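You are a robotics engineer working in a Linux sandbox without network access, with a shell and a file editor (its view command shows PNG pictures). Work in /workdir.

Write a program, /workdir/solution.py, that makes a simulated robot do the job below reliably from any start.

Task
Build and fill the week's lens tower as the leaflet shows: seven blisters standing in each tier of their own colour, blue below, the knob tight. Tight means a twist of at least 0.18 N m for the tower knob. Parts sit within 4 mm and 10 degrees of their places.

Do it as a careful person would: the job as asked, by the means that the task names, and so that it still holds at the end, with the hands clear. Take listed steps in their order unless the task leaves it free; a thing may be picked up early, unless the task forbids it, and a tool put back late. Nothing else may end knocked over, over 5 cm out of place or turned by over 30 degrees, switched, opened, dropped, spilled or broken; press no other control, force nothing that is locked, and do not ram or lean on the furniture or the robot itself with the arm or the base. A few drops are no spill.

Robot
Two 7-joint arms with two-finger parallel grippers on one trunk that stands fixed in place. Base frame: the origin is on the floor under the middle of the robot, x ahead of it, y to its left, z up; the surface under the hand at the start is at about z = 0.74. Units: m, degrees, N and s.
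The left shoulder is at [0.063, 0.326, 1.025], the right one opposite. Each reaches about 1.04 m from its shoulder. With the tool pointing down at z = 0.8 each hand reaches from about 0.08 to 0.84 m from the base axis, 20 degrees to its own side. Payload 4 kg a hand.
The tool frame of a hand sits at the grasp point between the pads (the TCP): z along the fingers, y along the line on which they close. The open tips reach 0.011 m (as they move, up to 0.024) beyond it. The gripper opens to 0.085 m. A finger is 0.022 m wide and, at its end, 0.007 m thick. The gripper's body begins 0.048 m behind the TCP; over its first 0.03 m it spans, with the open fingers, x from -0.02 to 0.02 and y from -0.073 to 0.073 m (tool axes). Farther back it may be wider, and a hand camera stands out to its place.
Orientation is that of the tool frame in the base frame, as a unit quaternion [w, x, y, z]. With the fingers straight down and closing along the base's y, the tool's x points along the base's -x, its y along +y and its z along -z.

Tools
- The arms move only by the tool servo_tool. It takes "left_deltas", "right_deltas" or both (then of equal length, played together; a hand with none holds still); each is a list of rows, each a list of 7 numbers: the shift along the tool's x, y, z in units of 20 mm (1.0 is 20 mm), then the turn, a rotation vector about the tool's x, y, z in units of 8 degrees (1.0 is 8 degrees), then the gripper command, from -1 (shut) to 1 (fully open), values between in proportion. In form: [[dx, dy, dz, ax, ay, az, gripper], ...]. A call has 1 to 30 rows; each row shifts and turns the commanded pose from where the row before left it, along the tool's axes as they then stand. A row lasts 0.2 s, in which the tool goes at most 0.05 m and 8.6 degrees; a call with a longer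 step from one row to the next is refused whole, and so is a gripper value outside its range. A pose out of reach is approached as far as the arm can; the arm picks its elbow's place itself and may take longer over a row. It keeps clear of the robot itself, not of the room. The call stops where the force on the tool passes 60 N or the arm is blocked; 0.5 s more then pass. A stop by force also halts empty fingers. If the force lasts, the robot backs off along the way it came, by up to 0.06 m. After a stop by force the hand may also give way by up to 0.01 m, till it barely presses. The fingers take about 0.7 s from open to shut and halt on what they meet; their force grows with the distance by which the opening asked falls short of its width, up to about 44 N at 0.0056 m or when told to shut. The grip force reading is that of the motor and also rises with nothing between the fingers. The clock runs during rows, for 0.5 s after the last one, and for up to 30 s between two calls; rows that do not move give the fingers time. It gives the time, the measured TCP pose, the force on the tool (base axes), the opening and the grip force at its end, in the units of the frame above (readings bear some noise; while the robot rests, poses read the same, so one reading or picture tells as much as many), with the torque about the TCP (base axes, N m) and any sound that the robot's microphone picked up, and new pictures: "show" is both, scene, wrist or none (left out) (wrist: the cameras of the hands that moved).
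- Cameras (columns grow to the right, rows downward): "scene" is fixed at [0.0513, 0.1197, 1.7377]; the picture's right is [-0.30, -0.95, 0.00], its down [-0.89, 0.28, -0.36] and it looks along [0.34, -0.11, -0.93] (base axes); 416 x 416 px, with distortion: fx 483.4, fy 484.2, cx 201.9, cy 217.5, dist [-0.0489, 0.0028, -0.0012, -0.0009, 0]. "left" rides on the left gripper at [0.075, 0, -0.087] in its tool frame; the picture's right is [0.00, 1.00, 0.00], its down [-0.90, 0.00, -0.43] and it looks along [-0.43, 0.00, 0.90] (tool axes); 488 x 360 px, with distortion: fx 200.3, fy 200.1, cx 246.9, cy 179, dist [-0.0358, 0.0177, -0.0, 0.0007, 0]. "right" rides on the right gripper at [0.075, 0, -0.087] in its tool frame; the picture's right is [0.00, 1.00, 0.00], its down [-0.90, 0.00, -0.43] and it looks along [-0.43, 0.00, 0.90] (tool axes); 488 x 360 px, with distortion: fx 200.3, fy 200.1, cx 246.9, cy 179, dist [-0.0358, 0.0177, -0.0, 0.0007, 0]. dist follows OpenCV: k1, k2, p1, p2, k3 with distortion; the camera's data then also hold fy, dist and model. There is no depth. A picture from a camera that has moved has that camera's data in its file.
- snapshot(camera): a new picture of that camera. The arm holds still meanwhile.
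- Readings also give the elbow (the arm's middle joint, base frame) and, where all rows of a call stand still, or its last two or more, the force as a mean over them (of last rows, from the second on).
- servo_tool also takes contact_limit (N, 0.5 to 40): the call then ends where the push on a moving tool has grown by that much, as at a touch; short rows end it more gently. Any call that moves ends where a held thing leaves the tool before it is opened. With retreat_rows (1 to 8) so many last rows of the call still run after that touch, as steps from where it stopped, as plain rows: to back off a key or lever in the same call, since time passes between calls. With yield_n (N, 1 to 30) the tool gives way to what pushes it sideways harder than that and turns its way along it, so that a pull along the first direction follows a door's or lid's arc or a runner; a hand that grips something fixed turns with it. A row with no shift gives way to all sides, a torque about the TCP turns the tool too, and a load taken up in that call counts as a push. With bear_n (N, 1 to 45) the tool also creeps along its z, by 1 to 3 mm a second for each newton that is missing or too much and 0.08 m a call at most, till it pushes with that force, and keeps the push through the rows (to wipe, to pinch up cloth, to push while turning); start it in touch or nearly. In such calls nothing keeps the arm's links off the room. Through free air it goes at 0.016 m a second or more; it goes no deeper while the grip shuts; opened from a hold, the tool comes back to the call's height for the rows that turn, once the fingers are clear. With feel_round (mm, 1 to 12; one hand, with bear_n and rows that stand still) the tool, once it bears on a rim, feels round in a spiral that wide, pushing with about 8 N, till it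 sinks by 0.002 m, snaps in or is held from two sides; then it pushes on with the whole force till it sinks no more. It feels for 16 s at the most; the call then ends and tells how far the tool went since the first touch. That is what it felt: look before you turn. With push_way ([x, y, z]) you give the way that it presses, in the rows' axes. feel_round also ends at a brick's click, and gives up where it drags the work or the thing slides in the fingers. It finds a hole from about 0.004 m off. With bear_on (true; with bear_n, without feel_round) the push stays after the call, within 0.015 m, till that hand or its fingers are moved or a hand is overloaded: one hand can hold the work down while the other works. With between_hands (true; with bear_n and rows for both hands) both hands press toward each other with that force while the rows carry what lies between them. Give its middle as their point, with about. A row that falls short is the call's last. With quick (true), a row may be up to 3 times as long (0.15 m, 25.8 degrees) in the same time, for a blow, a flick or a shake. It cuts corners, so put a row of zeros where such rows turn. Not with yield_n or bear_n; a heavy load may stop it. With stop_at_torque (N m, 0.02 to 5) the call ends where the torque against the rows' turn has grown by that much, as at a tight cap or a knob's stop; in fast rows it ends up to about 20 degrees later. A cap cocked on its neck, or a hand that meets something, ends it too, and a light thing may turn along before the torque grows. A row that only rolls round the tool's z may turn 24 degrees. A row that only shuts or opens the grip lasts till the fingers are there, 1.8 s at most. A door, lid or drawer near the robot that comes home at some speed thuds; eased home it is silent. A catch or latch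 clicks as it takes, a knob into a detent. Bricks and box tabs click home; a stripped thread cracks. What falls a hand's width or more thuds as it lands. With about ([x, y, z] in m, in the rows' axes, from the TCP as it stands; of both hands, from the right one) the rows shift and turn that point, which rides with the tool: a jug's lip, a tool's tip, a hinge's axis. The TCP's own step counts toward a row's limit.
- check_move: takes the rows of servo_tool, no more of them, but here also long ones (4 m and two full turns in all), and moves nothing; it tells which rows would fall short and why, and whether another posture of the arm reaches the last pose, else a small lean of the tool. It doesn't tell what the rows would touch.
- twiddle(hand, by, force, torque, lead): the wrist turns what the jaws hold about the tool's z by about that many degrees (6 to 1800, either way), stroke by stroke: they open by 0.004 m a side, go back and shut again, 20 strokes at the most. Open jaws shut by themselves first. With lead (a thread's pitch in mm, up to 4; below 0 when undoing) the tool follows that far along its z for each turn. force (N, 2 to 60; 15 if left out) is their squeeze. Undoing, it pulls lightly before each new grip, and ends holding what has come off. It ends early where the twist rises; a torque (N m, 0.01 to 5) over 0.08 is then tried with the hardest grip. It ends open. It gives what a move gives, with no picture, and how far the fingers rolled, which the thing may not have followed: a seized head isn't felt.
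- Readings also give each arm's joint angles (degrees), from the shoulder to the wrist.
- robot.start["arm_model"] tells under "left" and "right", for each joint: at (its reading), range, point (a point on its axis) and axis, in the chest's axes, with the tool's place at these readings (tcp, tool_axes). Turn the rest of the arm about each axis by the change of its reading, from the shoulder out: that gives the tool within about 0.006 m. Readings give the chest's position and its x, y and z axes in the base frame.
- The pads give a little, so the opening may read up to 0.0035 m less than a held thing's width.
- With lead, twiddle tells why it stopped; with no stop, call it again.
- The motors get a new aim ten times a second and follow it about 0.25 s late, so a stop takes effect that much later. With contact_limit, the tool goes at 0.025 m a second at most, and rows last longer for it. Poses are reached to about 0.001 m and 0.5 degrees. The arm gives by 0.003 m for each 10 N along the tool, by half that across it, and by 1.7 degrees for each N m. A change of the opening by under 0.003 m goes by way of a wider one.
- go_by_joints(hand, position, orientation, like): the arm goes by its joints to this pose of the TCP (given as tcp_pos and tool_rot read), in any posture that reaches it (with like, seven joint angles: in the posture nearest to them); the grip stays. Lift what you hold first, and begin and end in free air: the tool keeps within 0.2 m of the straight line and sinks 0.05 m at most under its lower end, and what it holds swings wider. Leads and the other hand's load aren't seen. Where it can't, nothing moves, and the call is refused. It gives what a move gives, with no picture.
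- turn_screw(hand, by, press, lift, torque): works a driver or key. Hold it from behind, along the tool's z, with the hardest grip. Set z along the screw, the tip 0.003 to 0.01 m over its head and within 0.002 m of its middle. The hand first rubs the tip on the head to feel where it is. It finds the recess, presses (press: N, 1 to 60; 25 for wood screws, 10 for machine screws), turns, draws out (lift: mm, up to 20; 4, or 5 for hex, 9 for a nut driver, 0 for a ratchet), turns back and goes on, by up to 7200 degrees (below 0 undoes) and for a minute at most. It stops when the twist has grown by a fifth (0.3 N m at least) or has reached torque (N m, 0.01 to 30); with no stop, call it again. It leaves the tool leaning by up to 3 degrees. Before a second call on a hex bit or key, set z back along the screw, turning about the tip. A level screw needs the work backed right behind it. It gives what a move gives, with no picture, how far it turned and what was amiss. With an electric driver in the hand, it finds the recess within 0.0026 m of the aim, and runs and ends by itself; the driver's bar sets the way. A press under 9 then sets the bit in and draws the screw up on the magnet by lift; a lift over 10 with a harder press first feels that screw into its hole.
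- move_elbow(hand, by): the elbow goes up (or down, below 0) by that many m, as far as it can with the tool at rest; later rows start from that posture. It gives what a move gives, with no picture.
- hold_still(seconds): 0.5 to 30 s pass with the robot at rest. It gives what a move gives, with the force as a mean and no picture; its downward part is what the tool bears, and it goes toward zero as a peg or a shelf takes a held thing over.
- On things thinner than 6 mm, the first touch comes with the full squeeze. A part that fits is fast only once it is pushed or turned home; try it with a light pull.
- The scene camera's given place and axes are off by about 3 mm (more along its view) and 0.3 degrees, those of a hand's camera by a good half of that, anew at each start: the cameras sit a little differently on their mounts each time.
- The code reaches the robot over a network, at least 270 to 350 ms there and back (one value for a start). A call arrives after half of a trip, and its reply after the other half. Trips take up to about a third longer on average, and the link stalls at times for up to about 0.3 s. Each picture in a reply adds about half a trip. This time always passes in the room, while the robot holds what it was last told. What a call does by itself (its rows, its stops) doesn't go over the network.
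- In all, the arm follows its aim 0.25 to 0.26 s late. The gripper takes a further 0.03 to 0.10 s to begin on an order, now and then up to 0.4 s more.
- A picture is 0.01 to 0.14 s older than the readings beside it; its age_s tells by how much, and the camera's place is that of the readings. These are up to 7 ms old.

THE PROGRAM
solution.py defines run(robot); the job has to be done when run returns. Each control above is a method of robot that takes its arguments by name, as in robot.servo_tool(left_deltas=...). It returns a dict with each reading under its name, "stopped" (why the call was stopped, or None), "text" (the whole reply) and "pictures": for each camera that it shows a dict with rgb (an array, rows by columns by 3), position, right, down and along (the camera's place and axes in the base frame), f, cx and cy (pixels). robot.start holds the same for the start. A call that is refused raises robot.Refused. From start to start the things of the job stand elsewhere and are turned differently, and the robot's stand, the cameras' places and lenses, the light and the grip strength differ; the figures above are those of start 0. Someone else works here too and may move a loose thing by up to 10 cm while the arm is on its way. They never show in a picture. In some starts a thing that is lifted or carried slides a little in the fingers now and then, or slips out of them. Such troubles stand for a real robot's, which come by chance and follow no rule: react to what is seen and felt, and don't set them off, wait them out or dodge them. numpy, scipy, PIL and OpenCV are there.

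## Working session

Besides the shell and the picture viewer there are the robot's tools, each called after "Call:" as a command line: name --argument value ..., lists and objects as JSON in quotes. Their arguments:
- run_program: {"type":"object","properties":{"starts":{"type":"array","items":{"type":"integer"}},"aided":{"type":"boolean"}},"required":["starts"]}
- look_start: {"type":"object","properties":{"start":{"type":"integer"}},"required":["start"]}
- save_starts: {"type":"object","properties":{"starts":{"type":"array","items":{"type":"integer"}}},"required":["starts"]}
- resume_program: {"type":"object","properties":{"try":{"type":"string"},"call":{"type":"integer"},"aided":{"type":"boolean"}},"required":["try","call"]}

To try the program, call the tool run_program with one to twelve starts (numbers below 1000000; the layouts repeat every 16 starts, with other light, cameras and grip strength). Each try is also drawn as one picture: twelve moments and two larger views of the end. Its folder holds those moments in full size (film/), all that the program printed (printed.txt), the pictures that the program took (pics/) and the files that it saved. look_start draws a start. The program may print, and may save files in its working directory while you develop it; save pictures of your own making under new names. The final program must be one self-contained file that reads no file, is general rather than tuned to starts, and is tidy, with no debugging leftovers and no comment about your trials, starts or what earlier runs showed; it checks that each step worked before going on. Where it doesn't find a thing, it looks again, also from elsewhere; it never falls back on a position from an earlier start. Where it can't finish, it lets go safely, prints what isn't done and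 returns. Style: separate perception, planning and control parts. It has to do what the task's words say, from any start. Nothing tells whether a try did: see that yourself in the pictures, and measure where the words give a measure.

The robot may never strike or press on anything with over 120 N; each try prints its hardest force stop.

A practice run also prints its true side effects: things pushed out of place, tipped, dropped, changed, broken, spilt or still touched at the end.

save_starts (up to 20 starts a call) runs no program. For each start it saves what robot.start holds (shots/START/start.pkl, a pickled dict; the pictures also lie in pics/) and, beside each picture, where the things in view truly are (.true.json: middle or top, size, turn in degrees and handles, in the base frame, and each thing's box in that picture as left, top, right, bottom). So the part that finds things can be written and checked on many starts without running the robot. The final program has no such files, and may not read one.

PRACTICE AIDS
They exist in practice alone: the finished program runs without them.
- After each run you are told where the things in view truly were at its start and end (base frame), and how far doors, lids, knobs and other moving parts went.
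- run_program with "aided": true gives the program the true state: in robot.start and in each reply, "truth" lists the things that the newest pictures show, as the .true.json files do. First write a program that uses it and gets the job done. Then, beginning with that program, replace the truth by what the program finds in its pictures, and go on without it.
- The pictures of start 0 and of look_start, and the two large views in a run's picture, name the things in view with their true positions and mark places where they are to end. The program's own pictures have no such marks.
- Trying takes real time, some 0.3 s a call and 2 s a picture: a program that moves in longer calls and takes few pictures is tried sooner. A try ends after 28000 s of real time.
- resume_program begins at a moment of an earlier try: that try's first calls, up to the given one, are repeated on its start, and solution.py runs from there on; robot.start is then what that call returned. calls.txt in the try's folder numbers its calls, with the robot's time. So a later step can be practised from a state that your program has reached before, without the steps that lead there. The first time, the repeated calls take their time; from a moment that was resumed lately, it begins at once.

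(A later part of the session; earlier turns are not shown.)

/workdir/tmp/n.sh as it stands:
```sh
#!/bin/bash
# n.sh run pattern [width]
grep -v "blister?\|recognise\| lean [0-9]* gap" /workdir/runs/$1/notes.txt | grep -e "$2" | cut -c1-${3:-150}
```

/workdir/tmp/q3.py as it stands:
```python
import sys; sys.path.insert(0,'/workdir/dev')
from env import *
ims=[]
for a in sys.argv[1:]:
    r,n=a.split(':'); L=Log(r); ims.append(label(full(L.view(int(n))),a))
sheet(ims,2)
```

```bash
cd /workdir; tmp/n.sh 027_start117 "DROP purple bl\|find again\|TRUE lies\|PRINT\|fallen" 170 | tail -24 | head -14; tmp/n.sh 027_start119 "DROP spacer\|find again\|TRUE lies\|PRINT\|fallen\|either\|grip spacer\|put down spacer\|closed" 190 | sed -n '/DROP spacer/,$p' | head -34
```

```text
[595 1152 p114 w32]    TRUE lies [467. -94. 762.] yaw 40.0 tilt 90 err [-0.1 -0.3  0.4]
[595 1152 p114 w32] find again purple blister [466.8 -94.2 763. ] 3 ('(468.2 -117.3 762.4 y93.2 t90.0)', False)
[595 1152 p114 w32] PRINT there is no room to grip the purple blister
[609 1185 p118 w33] fallen? 0.78 share 0.67 (468.6 -116.7 761.7 y93.2 t89.9) (468.1 -116.8 762.6 y93.0 t90.0)
[609 1185 p118 w33]    TRUE lies [467. -94. 762.] yaw 40.0 tilt 90 err [-0.2  0.2  0.6]
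[609 1185 p118 w33] find again purple blister [466.9 -94.3 763. ] 3 ('(468.1 -116.8 762.6 y93.0 t90.0)', False)
[609 1185 p118 w33] PRINT there is no room to grip the purple blister
[623 1220 p122 w34] fallen? 0.79 share 0.67 (468.9 -117.1 762.3 y93.6 t91.1) (468.2 -117.2 762.4 y93.0 t90.5)
[623 1220 p122 w34]    TRUE lies [467. -94. 762.] yaw 40.0 tilt 90 err [-0.  -0.3  0.2]
[623 1220 p122 w34] find again purple blister [466.8 -93.8 763. ] 3 ('(468.2 -117.2 762.2 y93.0 t90.0)', False)
[623 1220 p122 w34] PRINT there is no room to grip the purple blister
[637 1255 p126 w35] fallen? 0.78 share 0.65 (468.5 -117.1 762.2 y93.4 t91.2) (467.9 -117.1 762.2 y93.0 t89.6)
[637 1255 p126 w35]    TRUE lies [467. -94. 762.] yaw 40.0 tilt 90 err [-0.3 -0.2  0.3]
[637 1255 p126 w35] find again purple blister [467.  -94.3 763. ] 3 ('(467.9 -117.1 762.3 y93.0 t90.0)', False)
[579 1090 p92 w30] DROP spacer row 13
[579 1097 p92 w30] PRINT the spacer slipped out of the left hand
[589 1116 p95 w31] either way [('0.15', 39, '(481.9 75.4 954.0 y-76.1 t141.0)'), ('0.22', 27, '(494.3 65.4 934.4 y104.8 t43.0)')]
[589 1116 p95 w31] fallen? 0.03 share 0.22 (481.2 75.6 954.2 y-74.7 t138.2) (494.3 65.4 934.4 y104.8 t43.0)
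[589 1116 p95 w31] either way [('0.10', 90, '(375.9 78.7 865.4 y92.7 t38.7)'), ('0.16', 51, '(383.2 91.8 886.1 y-85.2 t145.1)')]
[589 1116 p95 w31] fallen? 0.26 share 0.10 (375.5 78.2 864.5 y94.5 t36.8) (375.9 78.7 865.4 y92.7 t38.7)
[589 1116 p95 w31] either way [('0.15', 67, '(450.8 59.6 924.7 y78.2 t134.2)'), ('0.18', 65, '(436.5 73.2 907.1 y-100.5 t48.0)')]
[589 1116 p95 w31] fallen? -0.03 share 0.18 (450.2 59.9 924.2 y78.6 t132.3) (436.5 73.2 907.1 y-100.5 t48.0)
[589 1116 p95 w31]    TRUE lies [500. 311. 763.] yaw 81.0 tilt 90 err None
[589 1116 p95 w31] find again spacer [475.1 155.2 763. ] 3 None
[599 1153 p98 w32] either way [('0.13', 15, '(412.9 35.9 877.3 y-26.5 t58.2)'), ('0.38', 8, '(434.1 34.9 892.2 y149.2 t124.9)')]
[599 1153 p98 w32] fallen? 0.10 share 0.13 (412.2 35.4 878.9 y-27.2 t57.3) (412.9 35.9 877.3 y-26.5 t58.2)
[599 1153 p98 w32] either way [('0.12', 26, '(381.4 14.0 856.0 y71.0 t47.8)'), ('0.18', 11, '(383.9 33.0 873.5 y-111.0 t133.0)')]
[599 1153 p98 w32] fallen? 0.16 share 0.12 (381.8 13.2 856.0 y70.0 t48.5) (381.4 14.0 856.0 y71.0 t47.8)
[599 1153 p98 w32] either way [('0.20', 15, '(461.5 52.5 902.6 y4.2 t52.5)'), ('0.15', 13, '(481.6 54.9 919.0 y-175.5 t126.8)')]
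[599 1153 p98 w32] fallen? 0.06 share 0.20 (461.2 52.7 903.0 y4.3 t52.4) (461.5 52.5 902.6 y4.2 t52.5)
[599 1153 p98 w32]    TRUE lies [500. 311. 763.] yaw 81.0 tilt 90 err None
[599 1153 p98 w32] find again spacer [475.1 155.2 763. ] 3 None
[608 1179 p101 w33] either way [('0.11', 164, '(591.0 100.8 763.3 y-178.1 t134.9)'), ('0.08', 190, '(587.3 121.0 748.3 y-1.9 t58.7)')]
[608 1179 p101 w33] fallen? -0.03 share 0.08 (592.4 100.2 766.9 y-179.9 t128.0) (587.3 121.0 748.3 y-1.9 t58.7)
[608 1179 p101 w33] either way [('0.10', 164, '(591.0 100.6 763.1 y-162.4 t134.0)'), ('0.08', 190, '(587.4 121.0 748.5 y19.9 t59.1)')]
[608 1179 p101 w33] fallen? -0.03 share 0.08 (592.0 99.9 766.9 y-161.7 t127.4) (587.4 121.0 748.5 y19.9 t59.1)
[608 1179 p101 w33] either way [('0.08', 190, '(587.3 111.8 748.6 y-60.5 t56.0)'), ('0.11', 164, '(591.2 93.5 763.9 y128.2 t137.4)')]
[608 1179 p101 w33] fallen? -0.00 share 0.08 (587.6 112.1 750.4 y-55.0 t49.0) (587.3 111.8 748.6 y-60.5 t56.0)
[608 1179 p101 w33]    TRUE lies [500. 311. 763.] yaw 81.0 tilt 90 err None
[608 1179 p101 w33] find again spacer [520. 140. 763.] 3 None
[617 1205 p104 w34] either way [('0.07', 192, '(219.7 150.2 767.1 y-85.0 t4.8)'), ('0.05', 131, '(219.8 154.3 794.1 y95.8 t171.3)')]
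[617 1205 p104 w34] fallen? 0.71 share 0.07 (218.1 150.8 769.7 y-84.7 t7.8) (219.7 150.2 767.1 y-85.0 t4.8)
[617 1205 p104 w34] either way [('0.05', 228, '(210.4 249.5 774.7 y-123.5 t4.9)'), ('0.08', 147, '(211.7 250.7 800.9 y56.7 t175.8)')]
[617 1205 p104 w34] fallen? 0.78 share 0.05 (208.9 249.5 775.0 y-123.5 t4.8) (210.4 249.5 774.7 y-123.5 t4.9)
[617 1205 p104 w34] either way [('0.05', 223, '(196.1 262.5 778.8 y165.1 t86.1)'), ('0.05', 148, '(220.9 252.8 777.0 y-18.4 t88.6)')]
[617 1205 p104 w34] fallen? 0.77 share 0.05 (196.8 262.9 777.9 y156.2 t91.7) (196.1 262.5 778.8 y165.1 t86.1)
[617 1205 p104 w34]    TRUE lies [500. 311. 763.] yaw 81.0 tilt 90 err None
[617 1205 p104 w34] find again spacer [330. 140. 763.] 3 None
```

```bash
cd /workdir; tmp/n.sh 027_start114 . 170 | grep -v "either\|standing?\|check\|no way right [1-9]" | sed -n '/DROP purple/,$p' | head -50
```

```text
[636 1336 p114 w34] DROP purple blister row 6
[636 1340 p114 w34] PRINT the purple blister slipped out of the right hand
[640 1346 p115 w34] tower purple tier share 0.81 n 161 moved [-0.2  0. ] -0.0 
[650 1369 p118 w35] fallen? 0.34 share 0.58 (477.5 -95.0 748.8 y128.4 t2.1) (478.4 -96.0 748.5 y129.8 t0.1)
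[650 1369 p118 w35]    TRUE lies [478. -96. 771.] yaw 130.0 tilt 0 err [0.6 0.  4. ]
[650 1369 p118 w35] find again purple blister [484.3 -93.6 763. ] 3 ('(478.6 -96.0 752.0 y129.9 t0.0)', True)
[654 1387 p119 w35] refit blister share 0.88 [-0.9  1.   0. ] (477.7 -94.9 752.0 y130.2 t0.0)
[654 1387 p119 w35] grip purple blister right rank 0 w 2 lean 0 (479.8 -93.1 806.8 y-49.8 t180.0)
[657 1392 p119 w35] closed 2.5 [-0.5 -0.5 -0.4] [-0.4 -0.7 -0.2]
[661 1400 p120 w36]    TRUE hold purple blister [-1.9 -0.6 -3.5] z 862 {'yaw': -27.0, 'tilt': 0}
[661 1400 p120 w36] tower foot share 0.90 n 40 moved [ 0.8 -1.3] 0.0 load
[664 1406 p120 w36] insert 0 True [-0.6  1.7 20. ] F [ 0.5 -0.6 -0.1]
[671 1414 p120 w36] insert 0 True [-0.2  0.4 20. ] F [ 0.2 -0.6 -0.2]
[678 1422 p120 w36] insert 0 True [ 0.4  0.3 20.1] F [0.3 0.  0.4]
[685 1431 p120 w36] insert 0 True [ 0.1 -0.9 19.9] F [0.  0.6 0.4]
[689 1436 p120 w36] insert 0 True [ 1.2  0.1 20.1] F [ 0.2  0.5 -0.2]
[696 1445 p120 w37] insert 0 True [-0.8 -0.2 20. ] F [0.6 0.6 0.7]
[699 1449 p120 w37] insert 0 True [ 0.8  1.3 19.9] F [0.1 0.6 0.9]
[703 1454 p120 w37] insert 0 True [-1.7 -0.4 19.9] F [-0.1  0.2  0.9]
[706 1458 p120 w37] insert 0 True [-0.6  1.3 20.1] F [ 0.2  0.3 -0.1]
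[713 1467 p120 w37] insert 0 True [ 1.1 -1.2 19.9] F [-0.9 -0.7  0.1]
[714 1468 p120 w37] PRINT the purple blister does not go into its slot
[716 1469 p120 w38] no way right 0 (568.9 157.4 832.6 y150.0 t180.0)
[732 1501 p120 w38] no way right 0 (568.9 157.4 832.6 y150.0 t180.0)
[745 1501 p120 w39] PRINT Stopped: the right arm finds no way. Not done: the purple blisters, the second spacer, the lid, the knob.
[749 1534 p120 w40] put down purple blister True (510.0 -140.0 748.0 y150.0 t0.0) True [-0.8 -0.2  4.5] [ 0.5 -0.5 -0.1]
[754 1542 p120 w40] end cpu 300
```

```bash
cd /workdir; tmp/n.sh 027_start119 "find again\|fallen? .* share 0.[4-9]" 170 | sed -n '/find again spacer/,$p' | head -24; python tmp/q3.py 027_start117:112 027_start117:113 027_start119:105 027_start119:106 027_start119:107 027_start119:108
```

```text
[589 1116 p95 w31] find again spacer [475.1 155.2 763. ] 3 None
[599 1153 p98 w32] find again spacer [475.1 155.2 763. ] 3 None
[608 1179 p101 w33] find again spacer [520. 140. 763.] 3 None
[617 1205 p104 w34] find again spacer [330. 140. 763.] 3 None
[626 1232 p107 w35] fallen? 0.12 share 0.61 (496.6 312.0 748.2 y1.1 t37.8) (496.6 312.2 748.2 y1.2 t38.5)
[626 1232 p107 w35] find again spacer [680. 140. 763.] 3 None
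[635 1250 p110 w36] find again spacer [520. 380. 763.] 3 None
[644 1280 p113 w37] find again spacer [330. 380. 763.] 3 None
[656 1318 p116 w37] find again spacer [ 520. -140.  763.] 3 None
[668 1348 p119 w38] find again spacer [680. 380. 763.] 3 None
[679 1380 p122 w39] find again spacer [ 330. -140.  763.] 3 None
[688 1407 p125 w39] find again spacer [ 680. -140.  763.] 3 None
[697 1425 p128 w40] find again spacer [ 520. -380.  763.] 3 None
[706 1442 p131 w41] find again spacer [ 330. -380.  763.] 3 None
[715 1475 p134 w41] find again spacer [ 680. -380.  763.] 3 None
[728 1508 p137 w42] find again spacer [475.1 155.2 763. ] 3 None
[737 1535 p140 w43] fallen? 0.08 share 0.42 (442.1 54.6 891.6 y-117.0 t68.9) (440.9 56.2 892.4 y-117.0 t72.0)
[737 1535 p140 w43] find again spacer [475.1 155.2 763. ] 3 None
[746 1560 p143 w43] find again spacer [520. 140. 763.] 3 None
[755 1585 p146 w44] find again spacer [330. 140. 763.] 3 None
[764 1613 p149 w45] fallen? 0.09 share 0.64 (495.4 310.4 747.8 y5.2 t29.4) (496.3 311.6 748.7 y7.2 t35.7)
[764 1613 p149 w45] find again spacer [680. 140. 763.] 3 None
[773 1631 p152 w45] find again spacer [520. 380. 763.] 3 None
[782 1657 p155 w47] find again spacer [330. 380. 763.] 3 None
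```

View /workdir/tmp/a.png

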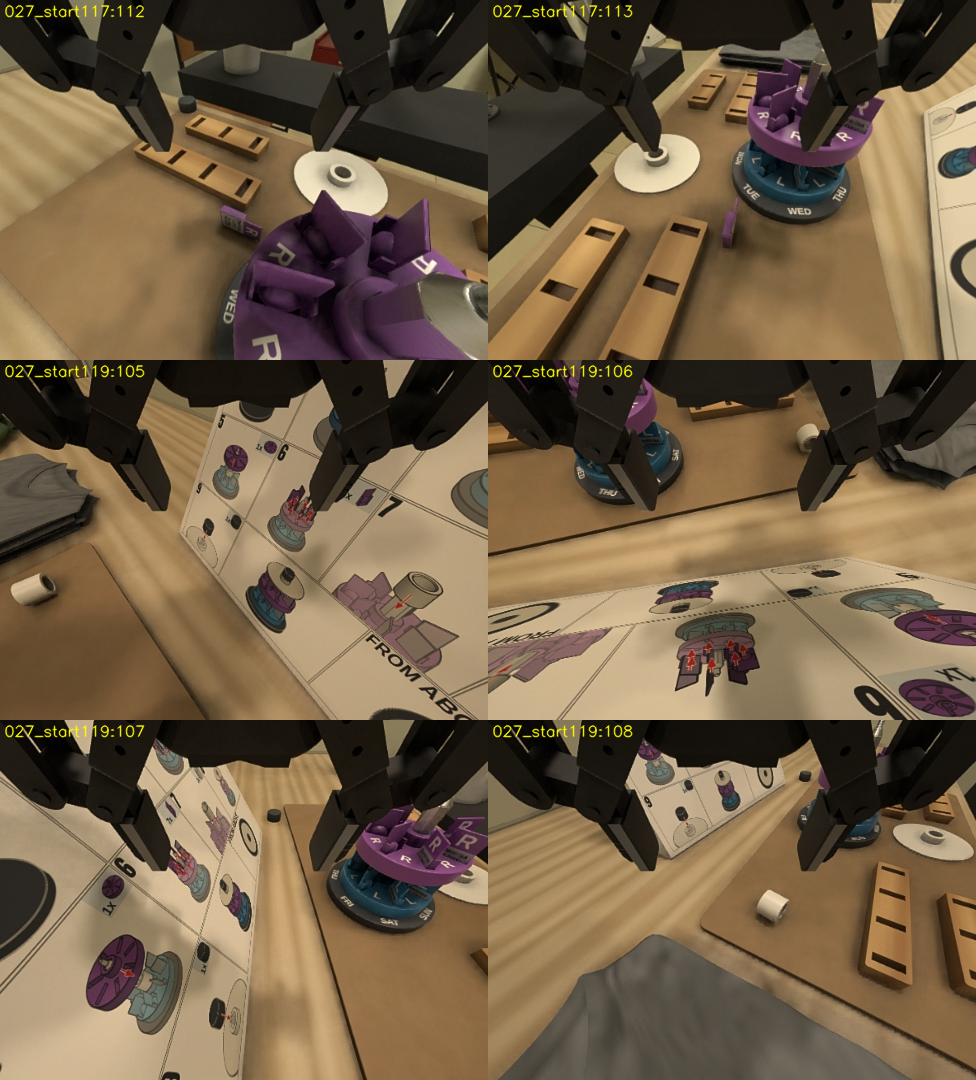

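```bash
cd /workdir; f() { tmp/n.sh $1 "DROP\|find again\|TRUE lies\|PRINT\|grip.*rank [1-9]\|put down\|touched\|closed [0-13-9]\|closed 2[0-9]" 150; }; echo 118; f 027_start118 | sed -n '/DROP purple/,$p' | head -75
```

```text
118
[466 884 p80 w24] DROP purple blister row 8
[466 888 p80 w24] PRINT the purple blister slipped out of the right hand
[479 912 p84 w24] find again purple blister [ 346.4 -114.6  763. ] 3 ('(344.2 -116.2 748.9 y116.9 t7.6)', False)
[481 922 p84 w25] grip purple blister right rank 1 w 2 lean 35 (349.8 -104.6 804.8 y-63.1 t144.7)
[483 927 p84 w25] touched [ 3.5  1.7 10. ] [0.  0.2 0.3]
[493 944 p87 w25] find again purple blister [ 347. -115.  763.] 3 ('(344.4 -116.0 749.9 y116.9 t7.7)', False)
[495 955 p87 w25] grip purple blister right rank 1 w 2 lean 20 (352.0 -108.1 806.2 y116.9 t159.7)
[497 959 p87 w25] touched [ 1.6  0.8 13.8] [-0.8  0.1  0.7]
[507 976 p90 w26] find again purple blister [ 347.3 -115.   763. ] 3 ('(350.1 -114.1 748.0 y116.2 t0.0)', True)
[510 986 p91 w26] grip purple blister right rank 1 w 2 lean 35 (348.0 -104.6 804.7 y-62.1 t145.0)
[512 990 p91 w26] touched [-0.4 -0.2  7.9] [0.5 0.1 1. ]
[522 1008 p94 w27] find again purple blister [ 349.4 -113.2  763. ] 3 ('(343.9 -115.7 749.9 y116.8 t7.9)', False)
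[524 1017 p94 w27] grip purple blister right rank 1 w 2 lean 20 (351.9 -108.1 806.1 y116.8 t160.0)
[526 1022 p94 w27] touched [ 1.4  0.8 12.6] [-0.4  0.3  1.3]
[536 1040 p97 w28] find again purple blister [ 347.  -114.8  763. ] 3 ('(350.0 -114.0 748.0 y115.9 t0.0)', True)
[539 1050 p98 w28] grip purple blister right rank 1 w 2 lean 35 (348.2 -104.3 804.7 y-62.3 t145.0)
[541 1054 p98 w28] touched [-1.1  0.7  6.9] [-0.2  0.3  0.7]
[551 1071 p101 w29] find again purple blister [ 349.6 -112.9  763. ] 3 ('(344.0 -115.9 749.9 y116.6 t8.0)', False)
[553 1081 p101 w29] grip purple blister right rank 1 w 2 lean 20 (352.0 -108.0 806.1 y116.6 t159.6)
[555 1086 p101 w29] touched [ 2.4  2.2 12. ] [-0.9  0.   1.7]
[565 1104 p104 w30] find again purple blister [ 347.1 -114.9  763. ] 3 ('(344.5 -116.6 749.2 y115.3 t7.9)', False)
[567 1114 p104 w30] grip purple blister right rank 1 w 2 lean 35 (350.3 -104.2 804.9 y-64.7 t143.8)
[569 1118 p104 w30] touched [2.7 0.9 9.3] [0.3 0.2 0.3]
[579 1137 p107 w31] find again purple blister [ 347.3 -115.1  763. ] 3 ('(344.3 -116.2 750.0 y116.6 t7.8)', False)
[581 1148 p107 w31] grip purple blister right rank 1 w 2 lean 20 (351.8 -107.6 806.2 y116.6 t158.9)
[583 1152 p107 w31] touched [ 1.7  0.9 12.7] [-0.6 -0.7  0.9]
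[584 1153 p107 w31] PRINT the purple blister could not be picked up
[591 1163 p109 w32] grip purple blister right rank 1 w 2 lean 20 (300.7 -192.3 809.1 y179.2 t160.0)
[599 1173 p109 w32] DROP purple blister row 0
[599 1177 p109 w32] PRINT the purple blister slipped out of the right hand
[612 1199 p113 w33] find again purple blister [ 295.9 -194.2  763. ] 3 ('(348.3 -114.8 752.0 y115.6 t0.0)', True)
[617 1212 p114 w33] touched [-0.3 -0.6 14.9] [-0.3 -0.5  0.9]
[627 1230 p117 w34] find again purple blister [ 349.8 -112.4  763. ] 3 ('(344.2 -115.9 749.7 y116.6 t7.9)', False)
[629 1239 p117 w34] grip purple blister right rank 1 w 2 lean 20 (352.0 -107.8 805.9 y116.6 t159.4)
[631 1243 p117 w34] touched [ 1.4  2.  13.9] [0.4 0.4 1.1]
[641 1260 p120 w35] find again purple blister [ 347.2 -114.8  763. ] 3 ('(350.1 -113.6 748.0 y116.1 t0.0)', True)
[644 1269 p121 w35] grip purple blister right rank 1 w 2 lean 20 (349.6 -108.5 805.1 y-60.6 t160.0)
[646 1273 p121 w35] touched [ 0.9  0.4 14. ] [-1.3 -0.8  1.2]
[656 1291 p124 w36] find again purple blister [ 349.5 -113.9  763. ] 3 ('(344.2 -116.2 749.7 y116.6 t8.1)', False)
[658 1302 p124 w36] grip purple blister right rank 1 w 2 lean 20 (351.9 -107.6 805.8 y116.6 t158.9)
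[660 1307 p124 w36] touched [ 2.  -0.8 15.1] [0.4 0.5 0.5]
[670 1324 p127 w36] find again purple blister [ 347.1 -114.9  763. ] 3 ('(344.2 -116.7 749.5 y114.9 t8.1)', False)
[672 1334 p127 w37] grip purple blister right rank 1 w 2 lean 20 (351.6 -107.0 805.5 y-65.1 t157.6)
[674 1338 p127 w37] touched [ 2.4  1.  14.9] [0.5 0.1 0.6]
[684 1356 p130 w37] find again purple blister [ 347. -115.  763.] 3 ('(344.3 -116.1 749.4 y116.7 t8.1)', False)
[686 1365 p130 w37] grip purple blister right rank 1 w 2 lean 20 (352.0 -107.6 805.5 y116.7 t159.0)
[688 1369 p130 w37] touched [ 1.9  0.7 14.9] [-0.1  0.6  1.1]
[698 1386 p133 w38] find again purple blister [ 347.2 -114.9  763. ] 3 ('(344.7 -116.7 749.3 y115.1 t7.9)', False)
[700 1396 p133 w38] grip purple blister right rank 1 w 2 lean 20 (352.0 -107.3 805.3 y-64.9 t157.9)
[702 1400 p133 w38] touched [ 2.4 -0.4 15.5] [ 1.4 -0.5  1.1]
[712 1418 p136 w39] find again purple blister [ 347.4 -115.1  763. ] 3 ('(344.1 -116.0 750.0 y116.8 t8.0)', False)
[714 1427 p136 w39] grip purple blister right rank 1 w 2 lean 20 (352.1 -108.2 806.2 y116.8 t159.8)
[716 1431 p136 w39] touched [ 1.5  1.4 14.2] [ 0.3 -0.6  1.1]
[717 1432 p136 w39] PRINT the purple blister could not be picked up
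[778 1532 p144 w41] DROP purple blister row 4
[778 1535 p144 w41] PRINT the purple blister slipped out of the right hand
[791 1556 p148 w42]    TRUE lies [371. -18. 752.] yaw -173.0 tilt 90 err [-0.1  0.9 -0.1]
[791 1556 p148 w42] find again purple blister [375.6 -59.2 763. ] 3 ('(373.7 -40.0 751.9 y171.2 t90.0)', False)
[793 1564 p148 w42] grip purple blister right rank 2 w 28 lean 90 (371.7 -24.1 772.5 y97.1 t180.0)
[798 1572 p148 w42] closed 27.9 [-0.1  0.3  0.1] [-0.1 -0.3 -0.4]
[803 1584 p148 w42] put down purple blister False (514.9 -121.5 752.0 y-165.0 t90.0) False [ 0.2 -1.  -0.8] [0.7 0.1 0.9]
[814 1605 p151 w43]    TRUE lies [ 495. -111.  752.] yaw -120.0 tilt 90 err [-0.2 -0.2 -0.5]
[814 1605 p151 w43] find again purple blister [ 495. -110.  763.] 3 ('(514.7 -122.7 751.5 y95.4 t90.0)', False)
[817 1620 p151 w43] grip purple blister right rank 1 w 28 lean 33 (487.9 -107.3 770.5 y150.2 t123.0)
[822 1628 p151 w43] closed 28.0 [ 0.2 -0.3 -0.7] [ 0.6  0.8 -0.1]
[827 1640 p151 w43] put down purple blister True (510.0 -245.0 748.0 y-120.0 t0.0) True [ 1.5 -0.4 -0.4] [-0.4  0.3 -0.2]
[888 1763 p160 w47] find again purple blister [ 347.2 -114.9  763. ] 3 ('(349.6 -113.6 748.0 y115.3 t0.0)', True)
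[919 1824 p166 w50] find again purple blister [ 347.2 -115.1  763. ] 3 None
[928 1861 p169 w51] find again purple blister [ 347.2 -115.1  763. ] 3 ('(288.9 -195.1 759.7 y-178.6 t35.0)', False)
[937 1885 p172 w52] find again purple blister [ 301.8 -192.5  763. ] 3 ('(315.0 -189.7 797.4 y-179.0 t142.4)', False)
[937 1885 p172 w52] PRINT there is no room to grip the purple blister
[951 1922 p176 w53] find again purple blister [ 301.2 -192.4  763. ] 3 ('(288.4 -194.3 760.0 y-178.9 t36.2)', False)
[989 2000 p181 w55] closed 30.5 [-0.1 -0.1 -0.6] [ 0.1 -0.   0.8]
[992 2002 p181 w55] DROP spacer row 5
[992 2007 p181 w55] PRINT the spacer slipped out of the left hand
```

```bash
cd /workdir; f() { tmp/n.sh $1 "DROP\|find again\|TRUE lies\|PRINT\|grip.*rank [1-9]\|put down\|touched" 150; }; echo 120; f 027_start120 | grep -B4 -A6 "no room"; echo 112; tmp/n.sh 027_start112 . 190 | grep -v "check\|no way right [1-9]" | grep -B8 -A7 "finds no way";  echo 123; tmp/n.sh 027_start123 . 220 | grep -B4 -A3 "did not arr"
```

```text
120
[513 1022 p90 w26] put down purple blister True (555.0 -80.0 748.0 y-120.0 t0.0) True [-0.7 -0.1 14. ] [-1.7 -1.2  1.6]
[577 1136 p97 w29] DROP purple blister row 4
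[577 1139 p97 w29] PRINT the purple blister slipped out of the right hand
[590 1165 p101 w30] find again purple blister [ 408.1 -172.5  763. ] 3 ('(424.0 -186.6 760.7 y-93.2 t90.9)', False)
[590 1165 p101 w30] PRINT there is no room to grip the purple blister
[606 1203 p103 w31] DROP purple blister row 7
[606 1207 p103 w31] PRINT the purple blister slipped out of the right hand
[619 1232 p107 w32]    TRUE lies [479. -56. 787.] yaw 119.0 tilt 0 err [ 0.4  0.2 -0.6]
[619 1232 p107 w32] find again purple blister [480.3 -54.8 763. ] 3 ('(479.4 -55.8 763.4 y118.6 t0.0)', False)
[652 1297 p111 w33] DROP purple blister row 1
[652 1300 p111 w33] PRINT the purple blister slipped out of the right hand
112
[853 1665 p138 w44] find again lid [377.1  49.5 763. ] 3 ('(313.0 59.4 764.9 y-119.9 t180.0)', False)
[864 1694 p141 w45] either way [('0.04', 277, '(175.0 83.1 774.2 y-22.6 t134.2)'), ('0.03', 290, '(172.3 84.2 772.0 y157.5 t45.6)')]
[864 1694 p141 w45] fallen? 0.41 share 0.03 (175.2 82.2 780.5 y-23.3 t138.1) (172.3 84.2 772.0 y157.5 t45.6)
[864 1694 p141 w45] either way [('0.84', 336, '(314.4 58.7 766.0 y-159.9 t179.8)'), ('0.62', 354, '(314.9 58.7 762.0 y20.1 t1.2)')]
[864 1694 p141 w45] fallen? 0.96 share 0.84 (314.8 58.8 767.8 y-159.9 t176.7) (314.4 58.7 766.0 y-159.9 t179.8)
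[864 1694 p141 w45] find again lid [313.   59.4 763. ] 3 ('(314.4 58.8 766.0 y-159.9 t180.0)', False)
[867 1710 p141 w45] no way right 0 (209.6 20.4 798.0 y-69.9 t115.0)
[879 1721 p141 w46] no way right 0 (209.6 20.4 798.0 y-69.9 t115.0)
[889 1721 p141 w46] PRINT the right arm finds no way
[900 1749 p144 w47] either way [('0.03', 273, '(171.8 54.7 778.7 y70.7 t144.3)'), ('0.04', 285, '(169.4 53.6 777.5 y-108.9 t31.9)')]
[900 1749 p144 w47] fallen? 0.80 share 0.04 (169.9 52.9 776.6 y70.6 t143.2) (169.4 53.6 777.5 y-108.9 t31.9)
[900 1749 p144 w47] either way [('0.85', 336, '(314.5 58.8 765.9 y-142.3 t179.8)'), ('0.61', 354, '(314.1 58.3 761.9 y37.6 t1.1)')]
[900 1749 p144 w47] fallen? 0.96 share 0.85 (314.7 58.5 767.3 y-142.3 t174.6) (314.5 58.8 765.9 y-142.3 t179.8)
[900 1749 p144 w47] find again lid [314.4  58.8 763. ] 3 ('(314.5 58.8 765.9 y-142.3 t180.0)', False)
[902 1749 p144 w48] no way left 0 (203.0 63.4 798.0 y-92.3 t115.0)
[903 1749 p144 w48] no way left 1 (254.8 -35.4 798.0 y147.7 t115.0)
123
[91 195 p22 w6] fit mount Tier [1. 1. 1. 1.] [ 0.8  1.1 -4.6] (594.1 -53.1 764.0 y25.4 t0.0)
[91 195 p22 w6] mount right [ 0.8  1.1 -4.6] [-0.1  0.1  0. ] (594.1 -53.1 764.0 y25.4 t0.0)
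[105 223 p26 w6] fit mount Tier [0.9 1.  1.  1. ] [ 1.3  0.4 -2.4] (594.1 -52.0 764.0 y25.6 t0.0)
[105 223 p26 w6] mount left [ 1.3  0.4 -2.4] [-0.4  0.1  0. ] (594.1 -52.0 764.0 y25.6 t0.0)
[107 228 p26 w6] PRINT the left arm did not arrive (out of reach)
[112 240 p27 w7] tower blue tier share 0.97 n 179 moved [-0.3 -1.2] -0.1 
[115 247 p28 w7] refit blister share 0.92 [ 1.5 -0.9  0. ] (395.9 91.3 752.0 y-1.1 t0.0)
[115 247 p28 w7] grip blue blister right rank 0 w 2 lean 8 (397.7 88.4 808.1 y178.9 t172.0)
```

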